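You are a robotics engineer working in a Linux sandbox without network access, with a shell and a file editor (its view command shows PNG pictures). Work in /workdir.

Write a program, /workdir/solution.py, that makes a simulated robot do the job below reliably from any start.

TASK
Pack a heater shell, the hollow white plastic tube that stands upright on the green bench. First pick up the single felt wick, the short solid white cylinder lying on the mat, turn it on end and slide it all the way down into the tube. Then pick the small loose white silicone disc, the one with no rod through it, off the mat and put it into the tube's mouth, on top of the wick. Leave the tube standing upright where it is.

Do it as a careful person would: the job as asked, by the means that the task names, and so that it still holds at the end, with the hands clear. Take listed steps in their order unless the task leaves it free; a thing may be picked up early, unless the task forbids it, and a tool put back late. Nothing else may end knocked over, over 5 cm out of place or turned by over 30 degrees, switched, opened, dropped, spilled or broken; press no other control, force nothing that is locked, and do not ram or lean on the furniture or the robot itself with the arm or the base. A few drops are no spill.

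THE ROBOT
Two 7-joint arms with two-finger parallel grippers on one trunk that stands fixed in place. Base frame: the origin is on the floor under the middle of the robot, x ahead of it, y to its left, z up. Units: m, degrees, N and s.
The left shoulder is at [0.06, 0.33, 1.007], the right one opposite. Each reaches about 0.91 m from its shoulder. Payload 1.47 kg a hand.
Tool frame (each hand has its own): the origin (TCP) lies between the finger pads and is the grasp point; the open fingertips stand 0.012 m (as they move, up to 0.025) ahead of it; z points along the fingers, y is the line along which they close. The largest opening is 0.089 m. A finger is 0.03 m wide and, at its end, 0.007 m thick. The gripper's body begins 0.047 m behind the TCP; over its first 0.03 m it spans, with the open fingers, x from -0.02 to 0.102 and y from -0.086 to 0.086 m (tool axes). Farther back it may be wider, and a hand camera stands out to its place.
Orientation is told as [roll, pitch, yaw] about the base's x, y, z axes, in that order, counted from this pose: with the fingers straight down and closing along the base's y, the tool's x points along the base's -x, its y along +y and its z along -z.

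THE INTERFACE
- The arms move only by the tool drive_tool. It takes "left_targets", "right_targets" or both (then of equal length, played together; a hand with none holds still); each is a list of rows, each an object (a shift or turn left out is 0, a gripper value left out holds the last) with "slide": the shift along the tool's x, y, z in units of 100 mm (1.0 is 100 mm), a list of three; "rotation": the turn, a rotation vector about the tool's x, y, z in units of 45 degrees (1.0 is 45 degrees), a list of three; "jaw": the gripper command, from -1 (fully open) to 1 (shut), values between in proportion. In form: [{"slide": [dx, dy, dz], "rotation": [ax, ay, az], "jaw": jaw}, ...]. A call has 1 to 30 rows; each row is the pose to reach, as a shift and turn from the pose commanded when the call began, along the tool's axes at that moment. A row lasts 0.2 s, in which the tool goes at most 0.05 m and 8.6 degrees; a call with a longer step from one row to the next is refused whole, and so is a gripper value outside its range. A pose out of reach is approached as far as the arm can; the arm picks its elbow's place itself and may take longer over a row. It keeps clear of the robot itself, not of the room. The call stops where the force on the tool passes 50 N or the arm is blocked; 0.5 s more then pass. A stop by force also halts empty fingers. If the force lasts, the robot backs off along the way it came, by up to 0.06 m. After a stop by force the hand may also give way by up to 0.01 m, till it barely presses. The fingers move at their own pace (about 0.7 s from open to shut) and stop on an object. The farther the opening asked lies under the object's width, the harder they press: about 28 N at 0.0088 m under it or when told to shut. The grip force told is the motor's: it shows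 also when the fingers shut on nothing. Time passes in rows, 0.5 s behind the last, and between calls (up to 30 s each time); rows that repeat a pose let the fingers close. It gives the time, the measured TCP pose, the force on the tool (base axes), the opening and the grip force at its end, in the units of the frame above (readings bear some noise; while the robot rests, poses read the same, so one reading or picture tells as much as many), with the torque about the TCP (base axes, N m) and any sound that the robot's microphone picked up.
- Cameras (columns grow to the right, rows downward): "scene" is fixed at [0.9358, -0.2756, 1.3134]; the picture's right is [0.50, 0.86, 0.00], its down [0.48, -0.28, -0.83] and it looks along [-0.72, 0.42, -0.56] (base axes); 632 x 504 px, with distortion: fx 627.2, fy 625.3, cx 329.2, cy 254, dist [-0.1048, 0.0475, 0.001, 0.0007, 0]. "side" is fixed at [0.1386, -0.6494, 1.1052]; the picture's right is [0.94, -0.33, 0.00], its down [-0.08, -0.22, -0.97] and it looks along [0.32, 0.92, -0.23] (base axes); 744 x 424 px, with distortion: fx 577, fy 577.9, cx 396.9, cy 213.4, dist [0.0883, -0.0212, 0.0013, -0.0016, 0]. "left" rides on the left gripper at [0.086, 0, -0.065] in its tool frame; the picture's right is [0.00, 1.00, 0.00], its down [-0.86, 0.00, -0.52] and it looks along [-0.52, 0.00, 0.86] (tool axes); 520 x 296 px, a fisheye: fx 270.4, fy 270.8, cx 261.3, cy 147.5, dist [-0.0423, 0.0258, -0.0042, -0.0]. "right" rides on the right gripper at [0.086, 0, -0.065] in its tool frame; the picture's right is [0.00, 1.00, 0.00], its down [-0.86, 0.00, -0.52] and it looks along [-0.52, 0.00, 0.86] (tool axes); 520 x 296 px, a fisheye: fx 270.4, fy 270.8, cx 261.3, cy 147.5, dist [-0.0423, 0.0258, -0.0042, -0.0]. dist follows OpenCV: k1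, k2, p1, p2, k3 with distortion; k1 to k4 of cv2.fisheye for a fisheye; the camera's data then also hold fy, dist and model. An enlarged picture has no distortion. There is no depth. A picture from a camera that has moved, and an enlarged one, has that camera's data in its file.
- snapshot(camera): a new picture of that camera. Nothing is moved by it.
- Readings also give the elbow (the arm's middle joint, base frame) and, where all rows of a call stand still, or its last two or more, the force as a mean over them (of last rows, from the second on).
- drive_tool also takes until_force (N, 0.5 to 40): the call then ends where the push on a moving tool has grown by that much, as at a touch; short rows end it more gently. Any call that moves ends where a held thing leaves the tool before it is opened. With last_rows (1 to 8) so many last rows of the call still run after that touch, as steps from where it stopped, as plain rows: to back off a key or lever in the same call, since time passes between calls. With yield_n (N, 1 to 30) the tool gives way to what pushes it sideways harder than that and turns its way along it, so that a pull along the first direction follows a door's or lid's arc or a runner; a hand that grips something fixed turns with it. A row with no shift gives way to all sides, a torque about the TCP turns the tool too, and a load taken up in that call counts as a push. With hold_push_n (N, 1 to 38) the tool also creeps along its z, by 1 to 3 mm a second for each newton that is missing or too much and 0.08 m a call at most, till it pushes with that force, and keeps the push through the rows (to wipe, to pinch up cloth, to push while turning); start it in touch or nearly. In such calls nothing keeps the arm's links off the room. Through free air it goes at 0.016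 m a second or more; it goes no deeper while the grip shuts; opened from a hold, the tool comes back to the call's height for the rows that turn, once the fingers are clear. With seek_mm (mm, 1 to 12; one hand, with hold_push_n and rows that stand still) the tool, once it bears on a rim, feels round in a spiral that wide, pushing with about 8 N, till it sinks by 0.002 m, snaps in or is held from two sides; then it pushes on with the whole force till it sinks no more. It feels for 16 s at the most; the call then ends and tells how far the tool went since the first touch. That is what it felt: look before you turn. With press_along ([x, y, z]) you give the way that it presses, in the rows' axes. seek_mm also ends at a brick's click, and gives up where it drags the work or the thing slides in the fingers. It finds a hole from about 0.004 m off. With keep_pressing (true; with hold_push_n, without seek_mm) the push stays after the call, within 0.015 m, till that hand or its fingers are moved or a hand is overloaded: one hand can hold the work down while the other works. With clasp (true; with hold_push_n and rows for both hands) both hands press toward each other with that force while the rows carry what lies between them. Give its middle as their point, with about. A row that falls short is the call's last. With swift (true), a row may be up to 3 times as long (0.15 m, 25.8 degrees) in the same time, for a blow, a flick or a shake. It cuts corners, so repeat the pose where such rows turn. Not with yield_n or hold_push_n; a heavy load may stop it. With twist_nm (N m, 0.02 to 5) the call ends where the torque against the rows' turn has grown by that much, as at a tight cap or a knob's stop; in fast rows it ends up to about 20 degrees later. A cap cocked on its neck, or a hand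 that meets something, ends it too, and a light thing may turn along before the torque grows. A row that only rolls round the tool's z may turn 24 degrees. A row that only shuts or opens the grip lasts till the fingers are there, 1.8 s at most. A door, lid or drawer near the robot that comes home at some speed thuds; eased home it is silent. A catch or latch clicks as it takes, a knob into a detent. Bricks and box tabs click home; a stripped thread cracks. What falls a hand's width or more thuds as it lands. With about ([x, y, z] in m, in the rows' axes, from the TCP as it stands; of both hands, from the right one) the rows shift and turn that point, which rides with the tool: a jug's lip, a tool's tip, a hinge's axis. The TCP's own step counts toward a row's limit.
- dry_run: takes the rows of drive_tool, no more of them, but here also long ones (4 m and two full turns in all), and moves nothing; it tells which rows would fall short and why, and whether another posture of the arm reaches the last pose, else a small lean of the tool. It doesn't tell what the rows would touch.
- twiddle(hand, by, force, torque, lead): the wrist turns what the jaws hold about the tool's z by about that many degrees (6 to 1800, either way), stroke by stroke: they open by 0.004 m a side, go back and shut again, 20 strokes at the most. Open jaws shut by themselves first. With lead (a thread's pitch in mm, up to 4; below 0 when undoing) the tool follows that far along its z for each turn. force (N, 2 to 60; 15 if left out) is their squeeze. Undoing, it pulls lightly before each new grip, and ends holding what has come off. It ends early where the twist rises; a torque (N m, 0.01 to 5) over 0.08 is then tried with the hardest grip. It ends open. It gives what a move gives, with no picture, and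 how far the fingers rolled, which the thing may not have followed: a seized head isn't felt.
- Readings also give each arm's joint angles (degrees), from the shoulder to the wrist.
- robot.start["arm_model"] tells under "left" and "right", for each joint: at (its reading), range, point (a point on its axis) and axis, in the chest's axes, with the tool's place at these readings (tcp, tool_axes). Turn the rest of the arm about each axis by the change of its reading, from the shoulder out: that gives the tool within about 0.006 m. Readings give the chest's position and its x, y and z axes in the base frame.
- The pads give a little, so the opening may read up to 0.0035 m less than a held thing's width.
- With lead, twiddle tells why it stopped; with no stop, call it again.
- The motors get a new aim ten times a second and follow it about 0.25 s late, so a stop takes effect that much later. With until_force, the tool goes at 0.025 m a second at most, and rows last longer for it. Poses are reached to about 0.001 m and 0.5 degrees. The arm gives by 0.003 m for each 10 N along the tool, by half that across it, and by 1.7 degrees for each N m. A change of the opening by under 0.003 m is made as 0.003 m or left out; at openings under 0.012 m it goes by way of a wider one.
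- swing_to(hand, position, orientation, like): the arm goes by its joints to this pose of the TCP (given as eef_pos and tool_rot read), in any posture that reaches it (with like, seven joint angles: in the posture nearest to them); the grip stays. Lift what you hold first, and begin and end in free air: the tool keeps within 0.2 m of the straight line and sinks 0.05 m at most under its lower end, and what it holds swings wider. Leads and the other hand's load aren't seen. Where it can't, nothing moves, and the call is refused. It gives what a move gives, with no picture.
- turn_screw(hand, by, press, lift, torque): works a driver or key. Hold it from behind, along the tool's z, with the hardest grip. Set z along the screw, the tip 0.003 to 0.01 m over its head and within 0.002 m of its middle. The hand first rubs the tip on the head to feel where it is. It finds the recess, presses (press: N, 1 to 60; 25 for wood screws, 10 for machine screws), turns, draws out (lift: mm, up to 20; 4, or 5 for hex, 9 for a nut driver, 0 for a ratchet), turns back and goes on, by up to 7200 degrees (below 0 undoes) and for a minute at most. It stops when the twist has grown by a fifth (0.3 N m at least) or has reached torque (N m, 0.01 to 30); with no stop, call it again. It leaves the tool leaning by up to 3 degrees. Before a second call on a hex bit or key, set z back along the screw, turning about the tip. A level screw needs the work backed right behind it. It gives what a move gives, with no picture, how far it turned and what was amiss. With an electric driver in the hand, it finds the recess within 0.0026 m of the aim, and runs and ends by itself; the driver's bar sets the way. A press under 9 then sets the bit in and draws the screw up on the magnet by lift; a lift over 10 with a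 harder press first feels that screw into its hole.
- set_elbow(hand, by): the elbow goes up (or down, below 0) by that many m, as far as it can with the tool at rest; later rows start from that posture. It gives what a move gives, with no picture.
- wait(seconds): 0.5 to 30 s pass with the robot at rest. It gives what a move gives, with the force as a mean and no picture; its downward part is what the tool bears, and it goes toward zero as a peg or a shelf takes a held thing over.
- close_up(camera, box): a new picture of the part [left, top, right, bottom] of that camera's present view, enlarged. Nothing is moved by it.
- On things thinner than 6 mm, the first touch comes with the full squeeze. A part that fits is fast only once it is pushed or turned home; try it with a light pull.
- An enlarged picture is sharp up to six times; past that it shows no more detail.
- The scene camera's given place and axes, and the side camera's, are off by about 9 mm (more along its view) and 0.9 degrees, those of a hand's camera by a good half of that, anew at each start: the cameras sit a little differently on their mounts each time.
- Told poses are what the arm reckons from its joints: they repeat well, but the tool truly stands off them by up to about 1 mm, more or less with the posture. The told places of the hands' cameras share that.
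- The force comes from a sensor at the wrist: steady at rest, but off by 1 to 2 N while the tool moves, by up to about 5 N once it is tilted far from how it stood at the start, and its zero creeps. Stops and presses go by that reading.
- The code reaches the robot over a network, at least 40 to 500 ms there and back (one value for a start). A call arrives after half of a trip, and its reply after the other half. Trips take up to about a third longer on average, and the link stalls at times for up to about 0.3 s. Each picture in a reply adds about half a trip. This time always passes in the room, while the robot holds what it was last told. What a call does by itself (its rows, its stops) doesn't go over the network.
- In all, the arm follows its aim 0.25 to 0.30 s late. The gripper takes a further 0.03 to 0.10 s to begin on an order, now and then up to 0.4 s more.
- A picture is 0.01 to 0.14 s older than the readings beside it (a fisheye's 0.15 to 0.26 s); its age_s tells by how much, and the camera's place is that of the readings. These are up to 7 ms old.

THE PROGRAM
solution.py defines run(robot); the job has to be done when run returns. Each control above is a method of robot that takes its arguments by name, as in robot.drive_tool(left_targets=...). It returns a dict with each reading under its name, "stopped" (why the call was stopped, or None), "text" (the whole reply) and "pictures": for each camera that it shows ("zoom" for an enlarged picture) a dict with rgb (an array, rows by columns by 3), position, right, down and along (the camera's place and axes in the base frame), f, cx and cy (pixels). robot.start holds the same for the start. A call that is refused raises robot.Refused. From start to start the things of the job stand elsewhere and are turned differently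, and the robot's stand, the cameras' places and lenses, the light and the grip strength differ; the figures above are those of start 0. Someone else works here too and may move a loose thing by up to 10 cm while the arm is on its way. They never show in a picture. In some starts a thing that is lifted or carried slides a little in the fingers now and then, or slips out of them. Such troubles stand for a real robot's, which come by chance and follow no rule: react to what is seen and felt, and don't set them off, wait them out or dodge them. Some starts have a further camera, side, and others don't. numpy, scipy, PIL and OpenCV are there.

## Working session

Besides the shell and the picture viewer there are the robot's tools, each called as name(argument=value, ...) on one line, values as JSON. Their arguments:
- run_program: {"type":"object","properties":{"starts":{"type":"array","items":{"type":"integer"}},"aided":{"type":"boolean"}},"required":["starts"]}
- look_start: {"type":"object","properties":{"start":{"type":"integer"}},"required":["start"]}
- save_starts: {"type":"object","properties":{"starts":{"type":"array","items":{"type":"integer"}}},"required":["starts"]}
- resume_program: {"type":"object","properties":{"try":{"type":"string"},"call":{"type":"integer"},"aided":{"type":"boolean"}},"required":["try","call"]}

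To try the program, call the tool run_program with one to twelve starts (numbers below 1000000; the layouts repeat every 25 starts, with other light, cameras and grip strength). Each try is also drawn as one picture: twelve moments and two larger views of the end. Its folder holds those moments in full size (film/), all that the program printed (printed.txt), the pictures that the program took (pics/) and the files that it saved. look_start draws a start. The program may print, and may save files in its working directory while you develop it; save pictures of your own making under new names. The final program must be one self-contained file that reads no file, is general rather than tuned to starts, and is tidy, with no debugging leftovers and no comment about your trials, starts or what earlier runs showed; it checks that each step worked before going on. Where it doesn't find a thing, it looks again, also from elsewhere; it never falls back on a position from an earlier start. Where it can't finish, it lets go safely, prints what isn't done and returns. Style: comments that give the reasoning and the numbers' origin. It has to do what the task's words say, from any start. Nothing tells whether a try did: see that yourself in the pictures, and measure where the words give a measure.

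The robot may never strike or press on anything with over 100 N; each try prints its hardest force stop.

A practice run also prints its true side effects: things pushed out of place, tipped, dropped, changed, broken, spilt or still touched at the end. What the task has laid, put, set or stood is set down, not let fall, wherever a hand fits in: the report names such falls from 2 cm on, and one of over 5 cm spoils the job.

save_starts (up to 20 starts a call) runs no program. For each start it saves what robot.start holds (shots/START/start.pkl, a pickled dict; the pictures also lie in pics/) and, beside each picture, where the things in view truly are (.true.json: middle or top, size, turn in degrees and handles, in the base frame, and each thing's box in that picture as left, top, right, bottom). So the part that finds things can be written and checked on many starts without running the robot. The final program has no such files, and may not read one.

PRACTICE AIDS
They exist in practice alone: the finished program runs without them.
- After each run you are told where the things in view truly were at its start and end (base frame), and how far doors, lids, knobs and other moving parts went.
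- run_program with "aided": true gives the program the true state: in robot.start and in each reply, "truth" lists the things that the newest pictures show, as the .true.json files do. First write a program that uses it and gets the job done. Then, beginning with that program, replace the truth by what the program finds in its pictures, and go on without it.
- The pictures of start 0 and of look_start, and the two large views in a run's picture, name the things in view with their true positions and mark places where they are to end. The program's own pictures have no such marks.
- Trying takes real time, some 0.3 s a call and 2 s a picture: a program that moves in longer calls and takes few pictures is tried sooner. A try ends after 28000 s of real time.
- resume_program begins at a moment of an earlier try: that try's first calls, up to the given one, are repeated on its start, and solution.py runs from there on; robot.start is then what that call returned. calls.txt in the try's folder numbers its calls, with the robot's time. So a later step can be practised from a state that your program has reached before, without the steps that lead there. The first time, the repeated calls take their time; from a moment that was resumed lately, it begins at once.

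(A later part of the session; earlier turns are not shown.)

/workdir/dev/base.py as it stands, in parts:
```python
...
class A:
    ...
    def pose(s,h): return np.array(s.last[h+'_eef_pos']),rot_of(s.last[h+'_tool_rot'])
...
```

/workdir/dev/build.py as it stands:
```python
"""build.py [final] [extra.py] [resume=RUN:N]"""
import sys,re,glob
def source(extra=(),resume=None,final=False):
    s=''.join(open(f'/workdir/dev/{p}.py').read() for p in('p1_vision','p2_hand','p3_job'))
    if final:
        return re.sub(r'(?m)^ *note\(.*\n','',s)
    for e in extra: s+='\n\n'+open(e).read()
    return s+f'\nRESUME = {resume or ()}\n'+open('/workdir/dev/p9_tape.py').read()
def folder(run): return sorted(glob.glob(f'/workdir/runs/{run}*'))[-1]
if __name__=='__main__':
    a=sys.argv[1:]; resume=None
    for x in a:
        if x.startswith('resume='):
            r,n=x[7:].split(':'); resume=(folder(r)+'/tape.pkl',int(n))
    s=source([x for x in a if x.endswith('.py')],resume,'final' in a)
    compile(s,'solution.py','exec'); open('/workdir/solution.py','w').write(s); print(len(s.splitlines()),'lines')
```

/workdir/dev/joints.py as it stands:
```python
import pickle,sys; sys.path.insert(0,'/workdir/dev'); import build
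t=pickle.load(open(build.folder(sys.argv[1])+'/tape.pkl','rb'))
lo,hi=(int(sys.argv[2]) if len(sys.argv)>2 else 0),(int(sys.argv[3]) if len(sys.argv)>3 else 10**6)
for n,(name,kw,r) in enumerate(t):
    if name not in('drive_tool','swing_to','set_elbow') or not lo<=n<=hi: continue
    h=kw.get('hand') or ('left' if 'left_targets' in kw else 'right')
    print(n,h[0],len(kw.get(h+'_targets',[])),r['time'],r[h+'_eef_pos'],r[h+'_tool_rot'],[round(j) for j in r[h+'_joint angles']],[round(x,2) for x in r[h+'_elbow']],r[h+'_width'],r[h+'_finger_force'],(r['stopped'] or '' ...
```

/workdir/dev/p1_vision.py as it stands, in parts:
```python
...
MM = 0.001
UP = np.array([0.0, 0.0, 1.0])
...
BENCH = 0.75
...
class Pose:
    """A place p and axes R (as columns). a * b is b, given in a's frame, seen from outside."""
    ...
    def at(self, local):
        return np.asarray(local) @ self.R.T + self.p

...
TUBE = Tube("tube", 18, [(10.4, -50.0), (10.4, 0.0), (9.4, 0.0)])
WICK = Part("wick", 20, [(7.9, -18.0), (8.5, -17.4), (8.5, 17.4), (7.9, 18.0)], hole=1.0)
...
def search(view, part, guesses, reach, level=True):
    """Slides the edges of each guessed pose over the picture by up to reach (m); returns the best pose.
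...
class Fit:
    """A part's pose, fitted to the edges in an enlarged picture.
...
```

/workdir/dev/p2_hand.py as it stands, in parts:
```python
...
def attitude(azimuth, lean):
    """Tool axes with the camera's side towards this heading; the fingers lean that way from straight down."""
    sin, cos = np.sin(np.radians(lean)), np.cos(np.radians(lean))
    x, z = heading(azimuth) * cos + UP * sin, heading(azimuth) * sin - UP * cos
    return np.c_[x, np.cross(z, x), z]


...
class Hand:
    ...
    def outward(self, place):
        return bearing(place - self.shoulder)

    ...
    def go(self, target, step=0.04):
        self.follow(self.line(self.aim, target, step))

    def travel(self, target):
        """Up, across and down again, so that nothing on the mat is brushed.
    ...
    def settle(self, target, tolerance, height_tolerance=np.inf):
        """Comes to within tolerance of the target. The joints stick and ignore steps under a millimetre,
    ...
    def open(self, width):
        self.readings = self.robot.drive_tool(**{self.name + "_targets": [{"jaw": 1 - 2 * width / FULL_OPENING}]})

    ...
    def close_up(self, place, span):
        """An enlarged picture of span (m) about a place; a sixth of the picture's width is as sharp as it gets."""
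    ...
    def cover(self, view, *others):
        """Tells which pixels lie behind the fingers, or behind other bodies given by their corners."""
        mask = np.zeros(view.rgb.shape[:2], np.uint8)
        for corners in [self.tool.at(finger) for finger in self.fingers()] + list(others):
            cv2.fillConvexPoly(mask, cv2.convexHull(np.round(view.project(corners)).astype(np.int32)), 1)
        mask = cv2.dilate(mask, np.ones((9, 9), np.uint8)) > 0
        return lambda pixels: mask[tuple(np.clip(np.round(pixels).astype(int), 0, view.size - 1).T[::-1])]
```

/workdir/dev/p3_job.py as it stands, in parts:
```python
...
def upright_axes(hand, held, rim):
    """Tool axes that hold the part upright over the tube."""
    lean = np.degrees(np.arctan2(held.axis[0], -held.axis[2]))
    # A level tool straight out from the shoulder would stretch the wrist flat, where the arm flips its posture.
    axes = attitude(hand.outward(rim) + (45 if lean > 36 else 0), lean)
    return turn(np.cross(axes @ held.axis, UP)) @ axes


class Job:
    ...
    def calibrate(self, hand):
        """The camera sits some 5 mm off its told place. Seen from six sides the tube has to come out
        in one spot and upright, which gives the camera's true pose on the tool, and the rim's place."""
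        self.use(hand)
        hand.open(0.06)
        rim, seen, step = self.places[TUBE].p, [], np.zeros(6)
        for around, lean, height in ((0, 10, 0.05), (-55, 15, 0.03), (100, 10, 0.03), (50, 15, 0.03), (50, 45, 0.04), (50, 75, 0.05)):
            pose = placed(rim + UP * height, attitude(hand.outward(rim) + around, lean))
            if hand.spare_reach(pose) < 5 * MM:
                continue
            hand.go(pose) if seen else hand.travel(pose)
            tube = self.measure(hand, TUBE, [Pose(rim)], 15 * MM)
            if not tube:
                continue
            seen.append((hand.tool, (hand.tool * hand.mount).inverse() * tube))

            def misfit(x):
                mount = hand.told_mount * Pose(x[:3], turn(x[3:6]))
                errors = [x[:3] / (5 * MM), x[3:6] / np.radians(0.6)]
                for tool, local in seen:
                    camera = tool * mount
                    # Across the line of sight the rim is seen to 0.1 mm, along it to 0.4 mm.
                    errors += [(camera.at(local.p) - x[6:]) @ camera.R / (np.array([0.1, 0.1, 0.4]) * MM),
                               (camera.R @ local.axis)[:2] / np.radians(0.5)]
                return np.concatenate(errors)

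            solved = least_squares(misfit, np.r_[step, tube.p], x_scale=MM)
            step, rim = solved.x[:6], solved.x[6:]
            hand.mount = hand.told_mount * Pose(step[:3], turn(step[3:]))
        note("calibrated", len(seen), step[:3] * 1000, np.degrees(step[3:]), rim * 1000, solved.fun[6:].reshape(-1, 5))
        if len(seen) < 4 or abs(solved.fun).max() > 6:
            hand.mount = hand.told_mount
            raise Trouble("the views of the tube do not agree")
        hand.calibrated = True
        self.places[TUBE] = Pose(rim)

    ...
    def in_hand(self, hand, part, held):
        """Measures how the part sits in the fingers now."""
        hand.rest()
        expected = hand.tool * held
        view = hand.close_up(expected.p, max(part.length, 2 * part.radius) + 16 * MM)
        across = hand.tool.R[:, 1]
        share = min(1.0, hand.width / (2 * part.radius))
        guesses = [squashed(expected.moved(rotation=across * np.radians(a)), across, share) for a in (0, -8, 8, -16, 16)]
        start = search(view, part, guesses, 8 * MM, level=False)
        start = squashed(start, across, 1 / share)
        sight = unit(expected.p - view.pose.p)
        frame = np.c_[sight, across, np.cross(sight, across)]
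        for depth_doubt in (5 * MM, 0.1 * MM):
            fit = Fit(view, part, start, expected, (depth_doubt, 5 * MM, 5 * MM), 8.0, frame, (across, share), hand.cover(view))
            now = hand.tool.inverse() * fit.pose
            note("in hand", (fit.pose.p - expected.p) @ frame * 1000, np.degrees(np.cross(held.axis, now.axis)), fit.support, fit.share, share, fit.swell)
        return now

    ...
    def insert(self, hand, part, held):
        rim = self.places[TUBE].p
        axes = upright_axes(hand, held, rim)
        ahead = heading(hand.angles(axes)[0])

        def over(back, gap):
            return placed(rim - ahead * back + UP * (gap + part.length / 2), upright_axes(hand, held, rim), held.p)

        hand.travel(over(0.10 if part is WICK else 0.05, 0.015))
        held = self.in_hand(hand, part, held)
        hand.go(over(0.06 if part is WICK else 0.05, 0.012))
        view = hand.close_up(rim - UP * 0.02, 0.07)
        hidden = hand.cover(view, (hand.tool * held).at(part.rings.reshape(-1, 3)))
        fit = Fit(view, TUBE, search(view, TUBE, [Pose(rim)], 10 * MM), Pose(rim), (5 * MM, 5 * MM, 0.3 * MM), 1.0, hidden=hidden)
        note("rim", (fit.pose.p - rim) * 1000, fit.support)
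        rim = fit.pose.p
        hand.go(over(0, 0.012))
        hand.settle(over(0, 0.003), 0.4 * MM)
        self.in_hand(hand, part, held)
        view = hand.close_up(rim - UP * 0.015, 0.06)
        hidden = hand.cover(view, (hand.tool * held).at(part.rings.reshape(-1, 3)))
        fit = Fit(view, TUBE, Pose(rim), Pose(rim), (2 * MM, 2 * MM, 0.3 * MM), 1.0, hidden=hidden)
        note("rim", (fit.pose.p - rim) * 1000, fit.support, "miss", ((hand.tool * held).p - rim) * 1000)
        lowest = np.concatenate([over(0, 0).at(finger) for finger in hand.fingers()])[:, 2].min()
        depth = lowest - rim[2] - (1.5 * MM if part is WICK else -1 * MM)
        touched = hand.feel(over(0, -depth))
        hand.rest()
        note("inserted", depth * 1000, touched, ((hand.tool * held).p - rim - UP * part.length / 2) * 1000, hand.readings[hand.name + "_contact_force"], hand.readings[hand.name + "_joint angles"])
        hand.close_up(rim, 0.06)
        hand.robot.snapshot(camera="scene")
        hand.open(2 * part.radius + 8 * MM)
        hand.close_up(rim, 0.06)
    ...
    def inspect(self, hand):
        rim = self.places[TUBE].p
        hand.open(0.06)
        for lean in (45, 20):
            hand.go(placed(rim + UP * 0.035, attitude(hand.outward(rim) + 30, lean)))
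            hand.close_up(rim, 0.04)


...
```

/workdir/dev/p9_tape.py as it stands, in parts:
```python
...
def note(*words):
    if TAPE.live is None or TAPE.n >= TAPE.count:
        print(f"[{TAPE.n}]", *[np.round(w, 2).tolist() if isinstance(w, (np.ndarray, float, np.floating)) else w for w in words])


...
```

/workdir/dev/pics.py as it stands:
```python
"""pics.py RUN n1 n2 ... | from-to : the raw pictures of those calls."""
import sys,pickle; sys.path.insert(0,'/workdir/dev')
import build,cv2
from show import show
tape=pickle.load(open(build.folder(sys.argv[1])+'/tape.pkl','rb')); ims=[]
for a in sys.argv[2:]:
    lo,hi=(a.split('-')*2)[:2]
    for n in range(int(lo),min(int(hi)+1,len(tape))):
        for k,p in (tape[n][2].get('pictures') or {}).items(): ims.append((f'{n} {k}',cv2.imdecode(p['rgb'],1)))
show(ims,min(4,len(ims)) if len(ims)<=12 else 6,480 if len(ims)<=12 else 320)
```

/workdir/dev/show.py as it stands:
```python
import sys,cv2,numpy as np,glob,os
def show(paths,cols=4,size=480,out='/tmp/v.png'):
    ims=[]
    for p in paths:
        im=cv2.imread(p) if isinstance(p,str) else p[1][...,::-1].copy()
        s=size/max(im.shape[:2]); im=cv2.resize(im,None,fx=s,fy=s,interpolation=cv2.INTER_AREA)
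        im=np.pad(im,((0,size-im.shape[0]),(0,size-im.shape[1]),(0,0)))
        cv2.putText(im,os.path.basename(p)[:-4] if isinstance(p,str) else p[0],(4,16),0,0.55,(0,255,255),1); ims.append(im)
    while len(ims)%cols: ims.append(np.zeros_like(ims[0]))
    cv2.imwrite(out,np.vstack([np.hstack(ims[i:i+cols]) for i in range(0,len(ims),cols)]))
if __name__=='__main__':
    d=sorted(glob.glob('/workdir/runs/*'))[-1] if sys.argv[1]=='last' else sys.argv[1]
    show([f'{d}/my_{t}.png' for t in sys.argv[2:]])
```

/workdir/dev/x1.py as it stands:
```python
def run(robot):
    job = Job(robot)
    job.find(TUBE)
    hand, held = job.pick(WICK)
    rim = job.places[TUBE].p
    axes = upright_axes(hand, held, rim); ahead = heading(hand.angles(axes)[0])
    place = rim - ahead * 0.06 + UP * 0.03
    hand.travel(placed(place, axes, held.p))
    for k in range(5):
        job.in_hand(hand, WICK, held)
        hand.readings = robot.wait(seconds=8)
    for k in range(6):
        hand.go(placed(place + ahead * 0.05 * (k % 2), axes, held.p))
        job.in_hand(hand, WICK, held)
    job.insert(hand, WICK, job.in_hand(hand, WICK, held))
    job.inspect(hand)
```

run_program(starts=[0,1], aided=true)

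```text
start 0: the program ran to its end; ended at 223 s after 114 calls; force stops 0; side effects: none; picture: runs/008_start0/film.png
truly, at the start (base frame, m): fibre wick middle [0.474, 0.05, 0.758], turned 45.0 degrees; first shell bore top [0.58, 0.085, 0.752], turned -45.0 degrees; silicone disc middle [0.454, -0.065, 0.753], turned -70.0 degrees; plastic shell middle [0.58, 0.085, 0.775], turned -45.0 degrees; sleeve tub lid middle [0.672, 0.247, 0.798], turned -44.0 degrees; sleeve tub middle [0.672, 0.247, 0.775], turned -44.0 degrees; plastic shell middle [0.704, 0.486, 0.869], turned 45.0 degrees
truly, at the end (base frame, m): fibre wick middle [0.58, 0.085, 0.77], turned 165.0 degrees; first shell bore top [0.58, 0.085, 0.752], turned -45.0 degrees; silicone disc middle [0.454, -0.065, 0.753], turned -70.0 degrees; plastic shell middle [0.58, 0.085, 0.775], turned -45.0 degrees; sleeve tub lid middle [0.672, 0.247, 0.798], turned -44.0 degrees; sleeve tub middle [0.672, 0.247, 0.775], turned -44.0 degrees; finished heater unit middle [0.87, -0.026, 0.757], turned 45.0 degrees; finished heater unit middle [0.897, 0.005, 0.757], turned 49.0 degrees; finished heater unit middle [0.927, 0.037, 0.757], turned 42.0 degrees; finished heater unit middle [0.952, 0.066, 0.757], turned 44.0 degrees; top left small parts cabinet drawer middle [0.735, 0.517, 0.984], slid to 0.0 (shut 0.0, open 0.125); finished heater unit middle [0.98, 0.096, 0.757], turned 50.0 degrees; middle third small parts cabinet drawer middle [0.872, 0.38, 0.887], slid to 0.0 (shut 0.0, open 0.125); bottom third small parts cabinet drawer middle [0.872, 0.38, 0.79], slid to 0.0 (shut 0.0, open 0.125); plastic shell middle [0.704, 0.486, 0.869], turned 45.0 degrees; middle right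 small parts cabinet drawer middle [0.941, 0.311, 0.887], slid to 0.0 (shut 0.0, open 0.125)
truly, parts that move: top left small parts cabinet drawer slides from 0 (shut) to 125 (open) mm: 0 at the start, 0 to 0 on the way, 0 at the end; middle third small parts cabinet drawer slides from 0 (shut) to 125 (open) mm: 0 at the start, 0 to 0 on the way, 0 at the end; bottom third small parts cabinet drawer slides from 0 (shut) to 125 (open) mm: 0 at the start, 0 to 0 on the way, 0 at the end; middle right small parts cabinet drawer slides from 0 (shut) to 125 (open) mm: 0 at the start, 0 to 0 on the way, 0 at the end; middle second small parts cabinet drawer slides from 0 (shut) to 125 (open) mm: 0 at the start, 0 to 0 on the way, 0 at the end; bottom right small parts cabinet drawer slides from 0 (shut) to 125 (open) mm: 0 at the start, 0 to 0 on the way, 0 at the end
, 1.73] [0.19, 0.64, 1.05] 0.82 0.85 0.85 -1.18
[47] in hand [-0.01, -0.17, 1.73] [0.19, 0.53, 1.06] 0.82 0.86 0.85 -1.15
[52] in hand [4.41, -0.12, 1.45] [0.05, 4.5, 0.28] 0.73 0.85 0.85 0.29
[52] in hand [0.01, 0.02, 1.38] [0.08, 5.77, 0.45] 0.71 0.84 0.85 -0.12
[54] in hand [4.32, -0.1, 1.5] [0.06, 4.7, 0.33] 0.68 0.85 0.85 0.23
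[54] in hand [0.01, 0.02, 1.38] [0.08, 5.77, 0.42] 0.71 0.84 0.85 -0.1
[56] in hand [4.24, -0.11, 1.44] [0.05, 4.52, 0.26] 0.73 0.85 0.85 0.27
[56] in hand [0.01, 0.02, 1.38] [0.08, 5.81, 0.42] 0.71 0.84 0.85 -0.08
[58] in hand [4.42, -0.11, 1.45] [0.04, 4.46, 0.24] 0.73 0.85 0.85 0.26
[58] in hand [0.01, 0.04, 1.4] [0.08, 5.87, 0.45] 0.7 0.84 0.85 -0.1
[60] in hand [4.27, -0.09, 1.51] [0.06, 4.78, 0.31] 0.69 0.85 0.85 0.26
[60] in hand [0.01, 0.16, 1.75] [0.17, 7.25, 0.96] 0.67 0.84 0.85 -0.12
[64] in hand [4.38, -0.09, 1.5] [0.05, 4.71, 0.29] 0.69 0.85 0.85 0.25
[64] in hand [0.01, 0.16, 1.75] [0.17, 7.25, 0.96] 0.67 0.84 0.85 -0.11
[67] in hand [-0.61, 0.03, 0.95] [0.06, 3.9, 0.32] 0.8 0.85 0.85 -1.09
[67] in hand [-0.02, 0.02, 0.94] [0.06, 3.71, 0.34] 0.8 0.85 0.85 -0.93
[70] in hand [4.53, -0.1, 1.45] [0.04, 4.45, 0.21] 0.72 0.85 0.85 0.34
[70] in hand [0.01, 0.17, 1.74] [0.17, 7.25, 0.96] 0.67 0.84 0.85 -0.11
[73] in hand [-0.77, 0.05, 0.94] [0.05, 3.95, 0.26] 0.69 0.85 0.85 -1.11
[73] in hand [-0.02, 0.03, 0.94] [0.05, 3.71, 0.3] 0.68 0.85 0.85 -0.93
[76] in hand [4.52, -0.1, 1.44] [0.04, 4.43, 0.21] 0.72 0.85 0.85 0.33
[76] in hand [0.01, 0.17, 1.75] [0.17, 7.25, 0.97] 0.68 0.84 0.85 -0.11
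[79] in hand [-0.74, 0.05, 0.94] [0.05, 3.94, 0.27] 0.83 0.85 0.85 -1.09
[79] in hand [-0.02, 0.03, 0.94] [0.05, 3.69, 0.28] 0.83 0.85 0.85 -0.92
[80] in hand [-0.74, 0.05, 0.95] [0.05, 3.93, 0.26] 0.83 0.85 0.85 -1.11
[80] in hand [-0.02, 0.03, 0.94] [0.05, 3.69, 0.28] 0.83 0.85 0.85 -0.93
[83] in hand [0.28, -0.01, 0.33] [-0.03, 0.7, -0.12] 1.0 0.85 0.85 -1.14
[83] in hand [0.02, -0.0, 0.34] [-0.03, 0.78, -0.11] 1.0 0.85 0.85 -1.2
[86] rim [-0.16, -0.52, 0.07] 0.98
[89] settle [-0.2, -0.81, -0.06]
[91] settle [0.2, -0.51, 0.44]
[93] settle [0.1, -0.41, 0.74]
[95] settle [-0.5, 0.09, -0.16]
[97] settle [-0.1, 0.09, 0.14]
[98] in hand [0.17, 0.01, 0.01] [-0.01, -0.07, -0.03] 1.0 0.85 0.85 -1.15
[98] in hand [0.01, 0.01, 0.01] [-0.01, -0.02, -0.03] 1.0 0.85 0.85 -1.18
[99] rim [0.01, 0.46, 0.18] 1.0 miss [-0.09, 0.08, 21.15]
[102] inserted 24.76 False [0.51, -0.22, -24.45] [-0.6, -0.6, 0.9] [-35.0, 87.1, 73.5, 111.7, 10.3, 6.7, -105.7]

start 1: the program ran to its end; ended at 157 s after 105 calls; force stops 0; side effects: none; picture: runs/008_start1/film.png
truly, at the start (base frame, m): fibre wick middle [0.509, 0.014, 0.758], turned 45.0 degrees; first shell bore top [0.615, 0.05, 0.752], turned -45.0 degrees; plastic shell middle [0.615, 0.05, 0.775], turned -45.0 degrees
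truly, at the end (base frame, m): fibre wick middle [0.616, 0.049, 0.77], turned 166.0 degrees; first shell bore top [0.615, 0.05, 0.752], turned -45.0 degrees; plastic shell middle [0.615, 0.05, 0.775], turned -45.0 degrees; sleeve tub lid middle [0.707, 0.212, 0.798], turned -44.0 degrees; sleeve tub middle [0.707, 0.212, 0.775], turned -44.0 degrees; finished heater unit middle [0.905, -0.061, 0.757], turned 45.0 degrees; finished heater unit middle [0.933, -0.03, 0.757], turned 49.0 degrees; finished heater unit middle [0.962, 0.002, 0.757], turned 42.0 degrees; finished heater unit middle [0.988, 0.03, 0.757], turned 44.0 degrees; finished heater unit middle [1.015, 0.06, 0.757], turned 50.0 degrees; middle third small parts cabinet drawer middle [0.908, 0.345, 0.887], slid to 0.0 (shut 0.0, open 0.125); bottom third small parts cabinet drawer middle [0.908, 0.345, 0.79], slid to 0.0 (shut 0.0, open 0.125); plastic shell middle [0.739, 0.451, 0.869], turned 45.0 degrees; middle right small parts cabinet drawer middle [0.976, 0.276, 0.887], slid to 0.0 (shut 0.0, open 0.125); middle second small parts cabinet drawer middle [0.839, 0.413, 0.887], slid to 0.0 (shut 0.0, open 0.125); bottom right small parts cabinet drawer middle [0.976, 0.276, 0.79], slid to 0.0 (shut 0.0, open 0.125)
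truly, parts that move: top left small parts cabinet drawer slides from 0 (shut) to 125 (open) mm: 0 at the start, 0 to 0 on the way, 0 at the end; middle third small parts cabinet drawer slides from 0 (shut) to 125 (open) mm: 0 at the start, 0 to 0 on the way, 0 at the end; bottom third small parts cabinet drawer slides from 0 (shut) to 125 (open) mm: 0 at the start, 0 to 0 on the way, 0 at the end; middle second small parts cabinet drawer slides from 0 (shut) to 125 (open) mm: 0 at the start, 0 to 0 on the way, 0 at the end; middle right small parts cabinet drawer slides from 0 (shut) to 125 (open) mm: 0 at the start, 0 to 0 on the way, 0 at the end; top third small parts cabinet drawer slides from 0 (shut) to 125 (open) mm: 0 at the start, 0 to 0 on the way, 0 at the end; bottom second small parts cabinet drawer slides from 0 (shut) to 125 (open) mm: 0 at the start, 0 to 0 on the way, 0 at the end; bottom right small parts cabinet drawer slides from 0 (shut) to 125 (open) mm: 0 at the start, 0 to 0 on the way, 0 at the end
1, -0.3]
[44] at grip [-0.32, -0.01, -0.3]
[45] gripped 14.4 3.4
[46] in hand [-0.2, -0.19, 1.14] [0.1, 0.39, 0.55] 0.87 0.85 0.85 -1.15
[46] in hand [-0.0, -0.19, 1.15] [0.1, 0.32, 0.56] 0.85 0.86 0.85 -1.14
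[51] in hand [-0.48, -0.09, -0.18] [0.04, 6.67, 0.23] 1.0 0.85 0.85 -1.17
[51] in hand [-0.02, -0.09, -0.18] [0.04, 6.52, 0.24] 1.0 0.85 0.85 -1.06
[53] in hand [-0.47, -0.09, -0.18] [0.04, 6.66, 0.23] 1.0 0.85 0.85 -1.17
[53] in hand [-0.02, -0.09, -0.18] [0.04, 6.52, 0.23] 1.0 0.85 0.85 -1.06
[55] in hand [-0.51, -0.09, -0.18] [0.04, 6.67, 0.21] 1.0 0.85 0.85 -1.18
[55] in hand [-0.02, -0.09, -0.18] [0.04, 6.51, 0.23] 1.0 0.85 0.85 -1.06
[57] in hand [-0.51, -0.09, -0.18] [0.04, 6.68, 0.22] 1.0 0.85 0.85 -1.16
[57] in hand [-0.02, -0.09, -0.18] [0.04, 6.52, 0.23] 1.0 0.85 0.85 -1.04
[59] in hand [-0.6, -0.09, -0.18] [0.04, 6.7, 0.21] 1.0 0.85 0.85 -1.16
[59] in hand [-0.02, -0.09, -0.19] [0.04, 6.52, 0.22] 1.0 0.85 0.85 -1.02
[63] in hand [-0.62, -0.09, -0.18] [0.04, 6.71, 0.22] 1.0 0.85 0.85 -1.16
[63] in hand [-0.02, -0.08, -0.19] [0.04, 6.52, 0.23] 1.0 0.85 0.85 -1.02
[66] in hand [-1.25, -0.11, -0.05] [0.05, 6.39, 0.26] 0.73 0.84 0.85 -1.19
[66] in hand [-0.02, -0.09, -0.19] [0.04, 6.53, 0.22] 0.84 0.85 0.85 -1.04
[69] in hand [-0.57, -0.09, -0.18] [0.04, 6.69, 0.21] 1.0 0.85 0.85 -1.17
[69] in hand [-0.02, -0.09, -0.18] [0.04, 6.51, 0.21] 1.0 0.85 0.85 -1.04
[72] in hand [-0.64, -0.09, -0.17] [0.03, 6.71, 0.18] 0.84 0.85 0.85 -1.17
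[72] in hand [-0.02, -0.09, -0.19] [0.03, 6.52, 0.2] 0.82 0.85 0.85 -1.03
[75] in hand [0.66, -0.1, 0.84] [0.04, 5.63, 0.2] 0.99 0.85 0.85 -1.15
[75] in hand [0.04, -0.1, 0.84] [0.04, 5.82, 0.21] 1.0 0.85 0.85 -1.24
[78] in hand [0.6, -0.1, 0.84] [0.04, 5.64, 0.2] 0.76 0.85 0.85 -1.16
[78] in hand [0.04, -0.11, 0.86] [0.03, 6.01, 0.2] 0.77 0.84 0.85 -0.75
[79] in hand [0.67, -0.1, 0.83] [0.04, 5.66, 0.21] 0.78 0.85 0.85 -1.14
[79] in hand [0.01, -0.1, 0.82] [0.02, 6.75, 0.12] 0.7 0.83 0.85 0.08
[82] in hand [0.52, 0.03, 0.03] [0.02, -1.12, 0.07] 1.0 0.85 0.85 -1.16
[82] in hand [0.04, 0.03, 0.04] [0.02, -0.97, 0.07] 0.99 0.85 0.85 -1.23
[85] rim [0.62, -0.41, 0.28] 0.9
[88] settle [-0.22, 0.11, -0.41]
[89] in hand [0.49, -0.03, -0.03] [0.01, -0.1, 0.02] 0.93 0.85 0.85 -1.14
[89] in hand [0.04, -0.04, -0.02] [0.01, 0.05, 0.02] 0.93 0.85 0.85 -1.23
[90] rim [-0.34, 0.26, 0.09] 0.93 miss [-0.23, 0.04, 20.61]
[93] inserted 24.43 False [-0.13, -0.06, -24.29] [-0.6, 0.6, 1.5] [-30.9, 71.0, 66.3, 105.4, 55.1, 15.9, -135.9]
```

```bash
cd /workdir; python3 dev/joints.py 008_start0 | cut -c1-150; head -32 runs/008_start0/printed.txt | cut -c1-260; python3 dev/replay.py 008_start0 47 99 >/dev/null 2>&1; cp /tmp/v.png /tmp/v1.png;  python3 dev/replay.py 008_start0 47 99 dev/x1.py >/dev/null 2>&1; cp /tmp/v.png /tmp/v1.png; python3 dev/pics.py 008_start0 98-114
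```

```text
6 l 20 8.8 [0.3606, 0.3698, 1.0911] [0.0, 8.4, 137.1] [38, -49, -32, 130, -19, 86, -28] [-0.07, 0.47, 1.23] 0.0889 0.1 
7 l 5 10.8 [0.3504, 0.3997, 1.1001] [0.2, 10.0, 159.8] [30, -51, -28, 132, -19, 85, -12] [-0.1, 0.45, 1.23] 0.0889 0.0 
8 r 20 15.8 [0.4837, -0.1255, 1.0163] [0.0, -0.2, -139.6] [37, -1, -11, 110, 0, 71, -14] [0.1, -0.31, 1.3] 0.0889 0.1 
9 r 4 17.6 [0.4953, -0.1276, 1.0072] [-0.2, 0.1, -154.9] [36, 1, -11, 110, 0, 70, 0] [0.11, -0.31, 1.3] 0.0889 0.1 
10 r 0 19.0 [0.4953, -0.1276, 1.0072] [-0.2, 0.1, -154.9] [36, 1, -11, 110, 0, 70, 0] [0.11, -0.31, 1.3] 0.0889 0.1 
11 r 1 20.6 [0.4953, -0.1276, 1.0072] [-0.2, 0.1, -154.9] [36, 1, -11, 110, 0, 70, 0] [0.11, -0.31, 1.3] 0.0601 0.1 
12 r 9 23.6 [0.5851, 0.08, 0.8673] [0.3, 9.8, -141.9] [41, 37, -3, 85, 2, 49, -1] [0.23, -0.19, 1.21] 0.0601 0.1 
15 r 7 28.5 [0.57, 0.0888, 0.8474] [0.1, 15.2, 164.0] [58, 40, -20, 86, 0, 48, 60] [0.19, -0.15, 1.2] 0.0601 0.0 
18 r 20 35.8 [0.5828, 0.0814, 0.8476] [0.1, 9.9, -41.4] [22, 50, 22, 66, -8, 68, -99] [0.29, -0.22, 1.16] 0.0601 0.1 
21 r 7 40.8 [0.5801, 0.078, 0.8521] [-0.3, 15.1, -91.5] [24, 38, 14, 86, 5, 48, -57] [0.26, -0.23, 1.21] 0.0601 0.1 
24 r 4 45.5 [0.5791, 0.0681, 0.8557] [0.0, 44.8, -91.6] [-4, 39, 40, 104, 35, 27, -93] [0.28, -0.31, 1.21] 0.0601 0.1 
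27 r 4 50.3 [0.5791, 0.0615, 0.8575] [-0.2, 74.9, -91.7] [-28, 63, 64, 106, 53, 26, -130] [0.32, -0.41, 1.12] 0.0601 0.0 
30 r 16 56.9 [0.4341, 0.0087, 0.9835] [0.2, 18.8, -138.0] [27, -6, 15, 128, 2, 40, -1] [0.07, -0.31, 1.3] 0.0601 0.1 
34 r 1 61.4 [0.4342, 0.0088, 0.9834] [0.2, 18.8, -138.0] [27, -6, 15, 128, 2, 40, -1] [0.07, -0.31, 1.3] 0.0289 0.0 
35 r 17 65.8 [0.4933, 0.0305, 0.8136] [-0.1, -9.9, 135.0] [27, 30, 11, 104, 6, 48, 78] [0.22, -0.23, 1.24] 0.0289 0.1 
38 r 6 70.3 [0.4935, 0.0304, 0.7859] [-0.1, -9.9, 135.0] [27, 33, 11, 104, 6, 45, 77] [0.24, -0.23, 1.23] 0.0289 0.1 
39 r 13 73.4 [0.4934, 0.0299, 0.777] [-0.1, -9.9, 135.0] [27, 34, 10, 104, 6, 44, 77] [0.24, -0.23, 1.22] 0.0289 0.1 stopped in row 11 (right hand): t
41 r 1 76.0 [0.4931, 0.0299, 0.7807] [-0.1, -9.9, 135.0] [27, 33, 10, 104, 6, 44, 77] [0.24, -0.23, 1.22] 0.0289 0.0 
44 r 1 79.5 [0.4933, 0.0299, 0.7784] [-0.1, -9.9, 135.0] [27, 34, 10, 104, 6, 44, 77] [0.24, -0.23, 1.22] 0.0289 0.1 
46 r 1 82.4 [0.4936, 0.0295, 0.7781] [0.0, -10.2, 135.3] [27, 34, 11, 104, 6, 44, 76] [0.24, -0.23, 1.22] 0.0144 3.1 
48 r 3 84.7 [0.4941, 0.0298, 0.7983] [-0.1, -10.2, 135.3] [27, 32, 11, 104, 6, 47, 77] [0.23, -0.23, 1.23] 0.0144 3.1 
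49 r 20 90.0 [0.5731, 0.0212, 0.8769] [0.0, 20.0, -96.4] [-2, 32, 37, 101, -4, 40, -52] [0.25, -0.3, 1.23] 0.0144 3.0 
50 r 9 92.9 [0.5713, 0.0056, 0.858] [-1.3, 79.6, -97.6] [-48, 86, 76, 119, 13, 13, -109] [0.3, -0.51, 1.02] 0.0144 2.8 
62 r 1 144.8 [0.5711, 0.0058, 0.8579] [-1.4, 79.6, -97.7] [-48, 86, 76, 119, 13, 13, -109] [0.29, -0.51, 1.02] 0.0144 2.9 
65 r 2 148.4 [0.5769, 0.0556, 0.8568] [-1.4, 79.6, -97.7] [-39, 88, 77, 114, 13, 9, -108] [0.32, -0.48, 1.01] 0.0144 2.9 
68 r 2 152.2 [0.5703, 0.0054, 0.8574] [-0.2, 80.0, -96.5] [-48, 87, 76, 119, 12, 12, -109] [0.29, -0.51, 1.01] 0.0144 3.1 
71 r 2 155.9 [0.5772, 0.055, 0.8573] [-0.3, 80.0, -96.6] [-40, 89, 77, 114, 12, 9, -108] [0.32, -0.48, 1.0] 0.0144 3.1 
74 r 2 159.8 [0.5705, 0.0052, 0.8576] [-0.2, 80.0, -96.5] [-48, 87, 76, 120, 11, 12, -108] [0.29, -0.51, 1.01] 0.0144 3.3 
77 r 2 163.6 [0.5765, 0.0557, 0.8573] [-0.2, 80.0, -96.4] [-40, 89, 77, 114, 10, 9, -107] [0.32, -0.48, 1.0] 0.0144 3.0 
81 r 5 168.7 [0.566, -0.0317, 0.8621] [1.1, 76.1, -95.4] [-53, 80, 75, 123, 13, 15, -107] [0.28, -0.53, 1.04] 0.0144 2.9 
84 r 2 172.4 [0.5713, 0.0091, 0.8598] [1.0, 75.2, -95.2] [-46, 80, 75, 120, 13, 11, -105] [0.3, -0.5, 1.04] 0.0144 2.9 
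87 r 2 177.0 [0.5777, 0.0679, 0.8595] [0.7, 75.3, -95.7] [-36, 82, 76, 114, 13, 7, -103] [0.33, -0.46, 1.03] 0.0144 3.2 
88 r 1 178.3 [0.5775, 0.0671, 0.8508] [0.7, 75.3, -95.7] [-36, 84, 75, 113, 12, 7, -104] [0.33, -0.46, 1.03] 0.0144 2.9 
90 r 9 182.7 [0.5777, 0.0675, 0.8513] [0.7, 75.3, -95.7] [-36, 84, 75, 113, 12, 7, -104] [0.33, -0.46, 1.03] 0.0144 2.8 
92 r 9 187.0 [0.5776, 0.0676, 0.8516] [0.7, 75.3, -95.7] [-36, 84, 75, 113, 12, 7, -104] [0.33, -0.46, 1.03] 0.0144 3.3 
94 r 9 191.3 [0.577, 0.0681, 0.8507] [0.7, 75.3, -95.7] [-36, 84, 75, 113, 12, 7, -104] [0.33, -0.46, 1.03] 0.0144 2.9 
96 r 9 195.5 [0.5773, 0.0682, 0.851] [0.7, 75.3, -95.7] [-36, 84, 75, 113, 12, 7, -104] [0.33, -0.46, 1.03] 0.0144 2.6 
100 r 20 203.7 [0.5779, 0.0678, 0.8313] [0.7, 75.3, -95.7] [-35, 86, 74, 112, 11, 7, -105] [0.33, -0.46, 1.01] 0.0144 2.2 
101 r 8 206.3 [0.5781, 0.0678, 0.8233] [0.7, 75.3, -95.7] [-35, 87, 74, 112, 10, 7, -106] [0.33, -0.46, 1.01] 0.0144 3.1 
105 r 1 210.5 [0.5779, 0.0678, 0.8225] [0.7, 75.3, -95.7] [-35, 87, 73, 112, 10, 7, -106] [0.33, -0.46, 1.01] 0.025 0.0 
107 r 4 213.1 [0.5778, 0.0678, 0.8532] [0.8, 75.3, -95.6] [-36, 84, 75, 113, 11, 7, -103] [0.33, -0.46, 1.03] 0.0254 0.0 
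108 r 1 214.9 [0.5779, 0.0678, 0.8528] [0.8, 75.3, -95.6] [-36, 84, 75, 113, 11, 7, -103] [0.33, -0.46, 1.03] 0.0601 0.0 
109 r 5 217.1 [0.5742, 0.0663, 0.8522] [-0.4, 45.0, -112.1] [-9, 40, 50, 116, 27, 1, -71] [0.28, -0.33, 1.21] 0.0601 0.1 
112 r 4 221.1 [0.5756, 0.0773, 0.8592] [-0.1, 20.0, -111.4] [25, 32, 13, 98, 7, 34, -39] [0.24, -0.24, 1.23] 0.0601 0.1 
[2] measure tube [456.52, 18.4, 814.4] [0.13, 0.08, 0.99] 0.28
[3] measure tube [587.92, 82.43, 793.36] [-0.03, -0.01, 1.0] 0.98
[5] measure wick [482.49, 47.41, 748.89] [-0.71, 0.71, 0.0] 1.0
[14] measure tube [574.38, 86.38, 794.49] [0.01, 0.01, 1.0] 1.0
[17] measure tube [579.74, 89.61, 793.3] [0.01, -0.0, 1.0] 0.98
[20] measure tube [580.15, 85.37, 793.67] [-0.0, 0.0, 1.0] 1.0
[23] measure tube [579.72, 85.07, 798.17] [-0.0, 0.0, 1.0] 1.0
[26] measure tube [579.58, 86.38, 799.3] [-0.0, -0.01, 1.0] 1.0
[29] measure tube [579.66, 84.75, 800.73] [-0.0, -0.02, 1.0] 1.0
[29] calibrated 6 [4.29, 0.92, -7.18] [0.61, -0.02, -0.14] [579.62, 85.11, 800.62] [[0.19, 0.23, -0.2, 0.71, 0.46], [-0.31, -0.06, 0.44, 0.57, -0.24], [-0.22, -0.4, 0.31, -0.52, 0.51], [0.69, 1.21, 0.61, 0.05, 0.65], [-0.34, -1.97, -0.97, -0.32, -0.23], [-0.03
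[33] measure wick [473.6, 49.77, 757.86] [-0.71, 0.71, -0.0] 0.97
[33] grip right [-44.91, -10.0] [41.66, 47.18]
[37] measure wick [474.24, 49.02, 759.5] [-0.71, 0.71, -0.02] 1.0
[40] floor -0.42 [0.0, 0.0, 0.3]
[43] measure wick [474.35, 48.6, 759.61] [0.71, -0.71, 0.02] 0.88
[45] settle [-0.18, 0.44, 0.49]
[45] at grip [-0.25, 0.44, 0.5]
[46] gripped 14.4 3.1
[47] in hand [-0.31, -0.16, 1.73] [0.19, 0.64, 1.05] 0.82 0.85 0.85 -1.18
[47] in hand [-0.01, -0.17, 1.73] [0.19, 0.53, 1.06] 0.82 0.86 0.85 -1.15
[52] in hand [4.41, -0.12, 1.45] [0.05, 4.5, 0.28] 0.73 0.85 0.85 0.29
[52] in hand [0.01, 0.02, 1.38] [0.08, 5.77, 0.45] 0.71 0.84 0.85 -0.12
[54] in hand [4.32, -0.1, 1.5] [0.06, 4.7, 0.33] 0.68 0.85 0.85 0.23
[54] in hand [0.01, 0.02, 1.38] [0.08, 5.77, 0.42] 0.71 0.84 0.85 -0.1
[56] in hand [4.24, -0.11, 1.44] [0.05, 4.52, 0.26] 0.73 0.85 0.85 0.27
[56] in hand [0.01, 0.02, 1.38] [0.08, 5.81, 0.42] 0.71 0.84 0.85 -0.08
[58] in hand [4.42, -0.11, 1.45] [0.04, 4.46, 0.24] 0.73 0.85 0.85 0.26
[58] in hand [0.01, 0.04, 1.4] [0.08, 5.87, 0.45] 0.7 0.84 0.85 -0.1
[60] in hand [4.27, -0.09, 1.51] [0.06, 4.78, 0.31] 0.69 0.85 0.85 0.26
[60] in hand [0.01, 0.16, 1.75] [0.17, 7.25, 0.96] 0.67 0.84 0.85 -0.12
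[64] in hand [4.38, -0.09, 1.5] [0.05, 4.71, 0.29] 0.69 0.85 0.85 0.25
[64] in hand [0.01, 0.16, 1.75] [0.17, 7.25, 0.96] 0.67 0.84 0.85 -0.11
```

View /tmp/v1.png

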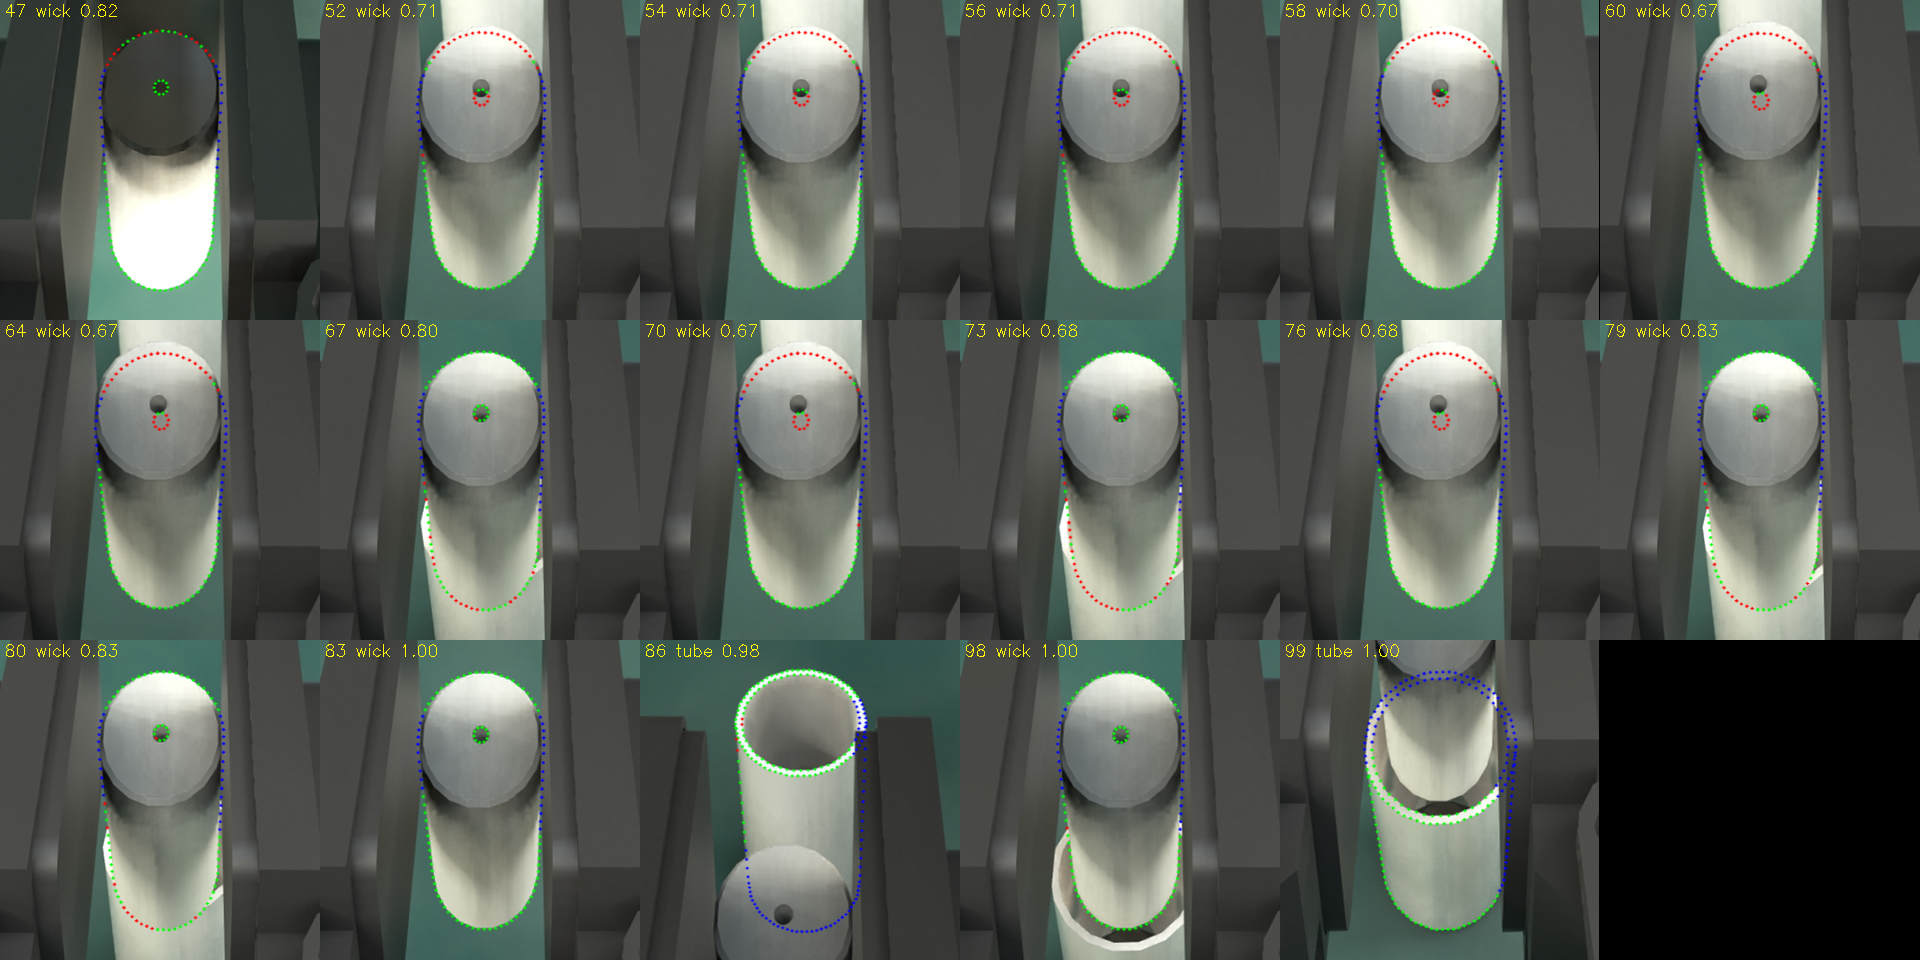

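View /tmp/v.png

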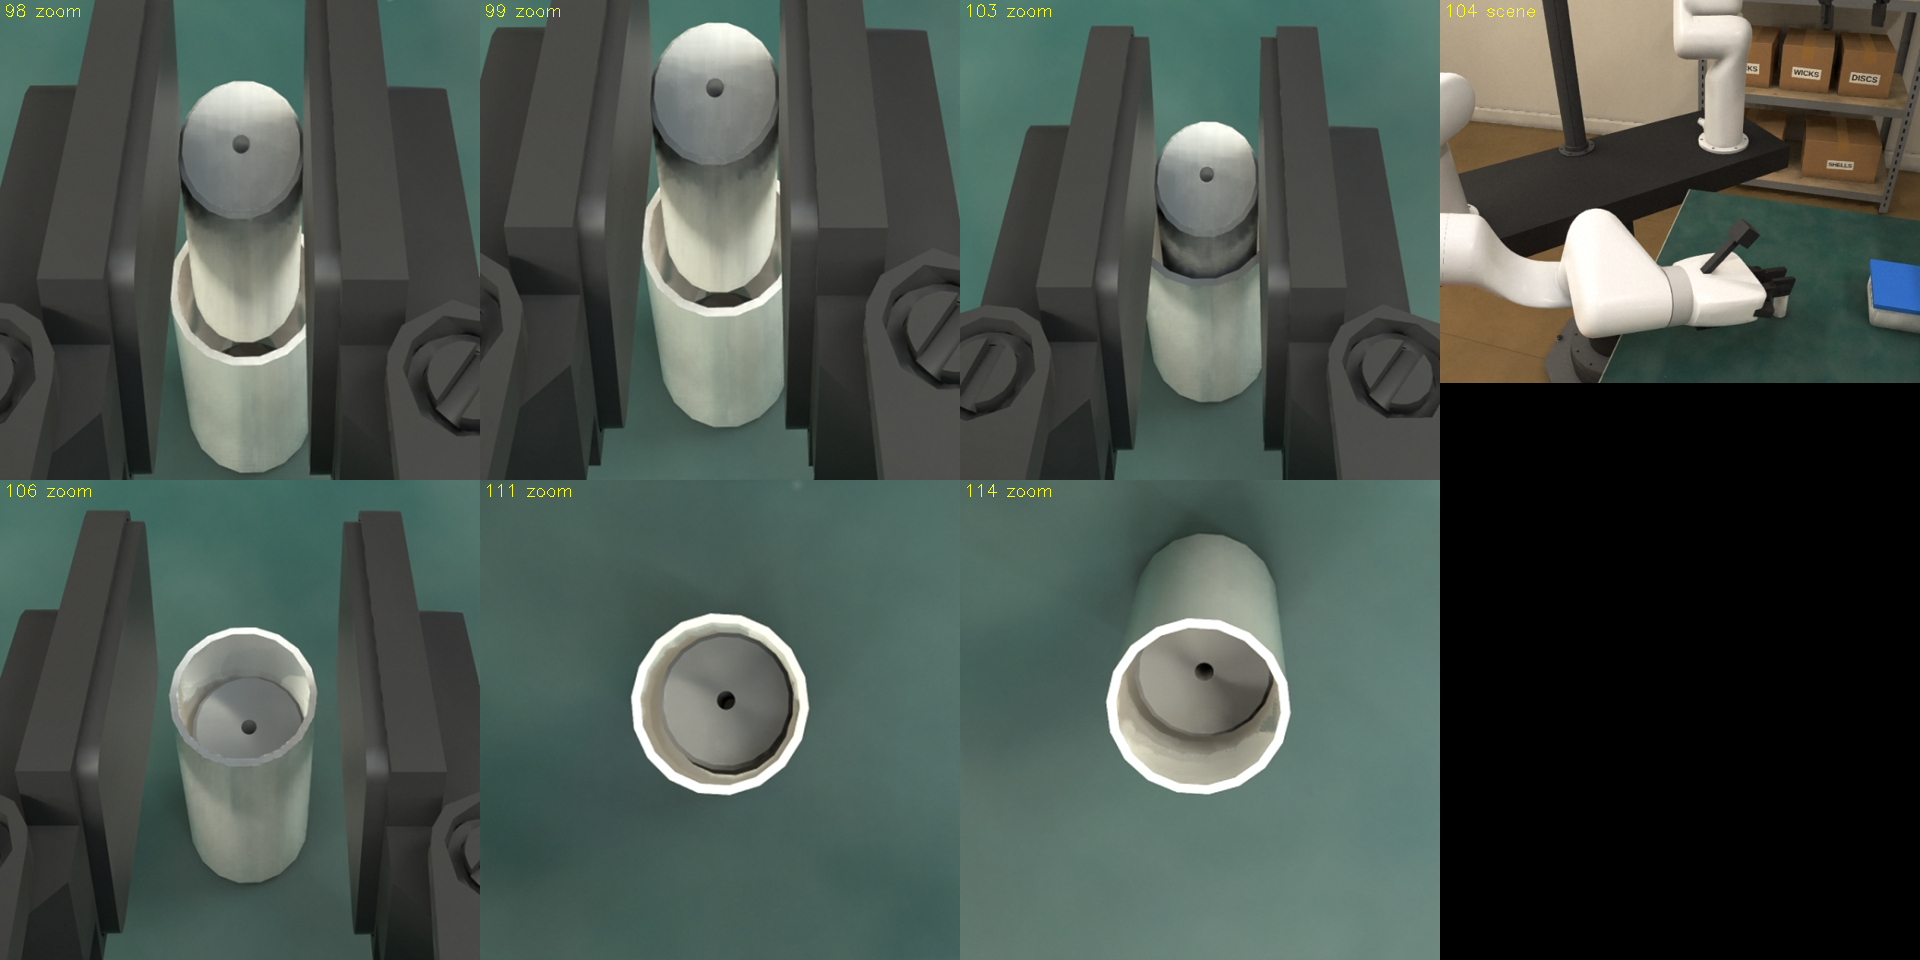

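```bash
cd /workdir; python3 - <<'E'
j=open('dev/p3_job.py').read()
j=j.replace("((0, 10, 0.05), (-55, 15, 0.03), (100, 10, 0.03), (50, 15, 0.03), (50, 45, 0.04), (50, 75, 0.05))","((0, 10, 0.06), (-55, 15, 0.03), (100, 10, 0.03), (55, 15, 0.03), (55, 40, 0.04))")
j=j.replace("hand.outward(rim) + around, lean","hand.outward(rim) - around * hand.side, lean")
j=j.replace("errors = [x[:3] / (5 * MM), x[3:6] / np.radians(0.6)]","errors = [x[:3] / (5 * MM), x[3:6] / np.radians(0.6), [(x[8] - BENCH - TUBE.length) / MM]]")
j=j.replace("solved.fun[6:].reshape(-1, 5)","abs(solved.fun).max()")
j=j.replace("hand.outward(rim) + (45 if lean > 36 else 0)","hand.outward(rim) - (55 * hand.side if lean > 36 else 0)")
old=j[j.index("        hand.travel(over(0.10 if"):j.index("        lowest = np.concatenate")]
new='''        def rim_seen(reach):
            view = hand.close_up(rim - UP * 0.015, 0.06)
            hidden = hand.cover(view, (hand.tool * held).at(part.rings.reshape(-1, 3)))
            start = search(view, TUBE, [Pose(rim)], reach) if reach else Pose(rim)
            fit = Fit(view, TUBE, start, Pose(rim), (5 * MM, 5 * MM, 1 * MM), 1.0, hidden=hidden)
            note("rim", (fit.pose.p - rim) * 1000, fit.support, "miss", ((hand.tool * held).p - fit.pose.p) * 1000)
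            return fit.pose.p

        hand.travel(over(0.10 if part is WICK else 0.06, 0.015))
        held = self.in_hand(hand, part, held)
        rim = rim_seen(10 * MM)
        hand.go(over(0, 0.012))
        for gap in (0.012, 0.004, 0.004):
            hand.settle(over(0, gap), 0.4 * MM)
            held = self.in_hand(hand, part, held)
            rim = rim_seen(0)
'''
j=j.replace(old,new)
j=j.replace("for depth_doubt in (5 * MM, 0.1 * MM):","for depth_doubt in (2 * MM,):")
j=j.replace("attitude(hand.outward(rim) + 30, lean)","attitude(hand.outward(rim) - 55 * hand.side, lean)")
open('dev/p3_job.py','w').write(j)
E
python3 dev/build.py
```

```text
900 lines
```

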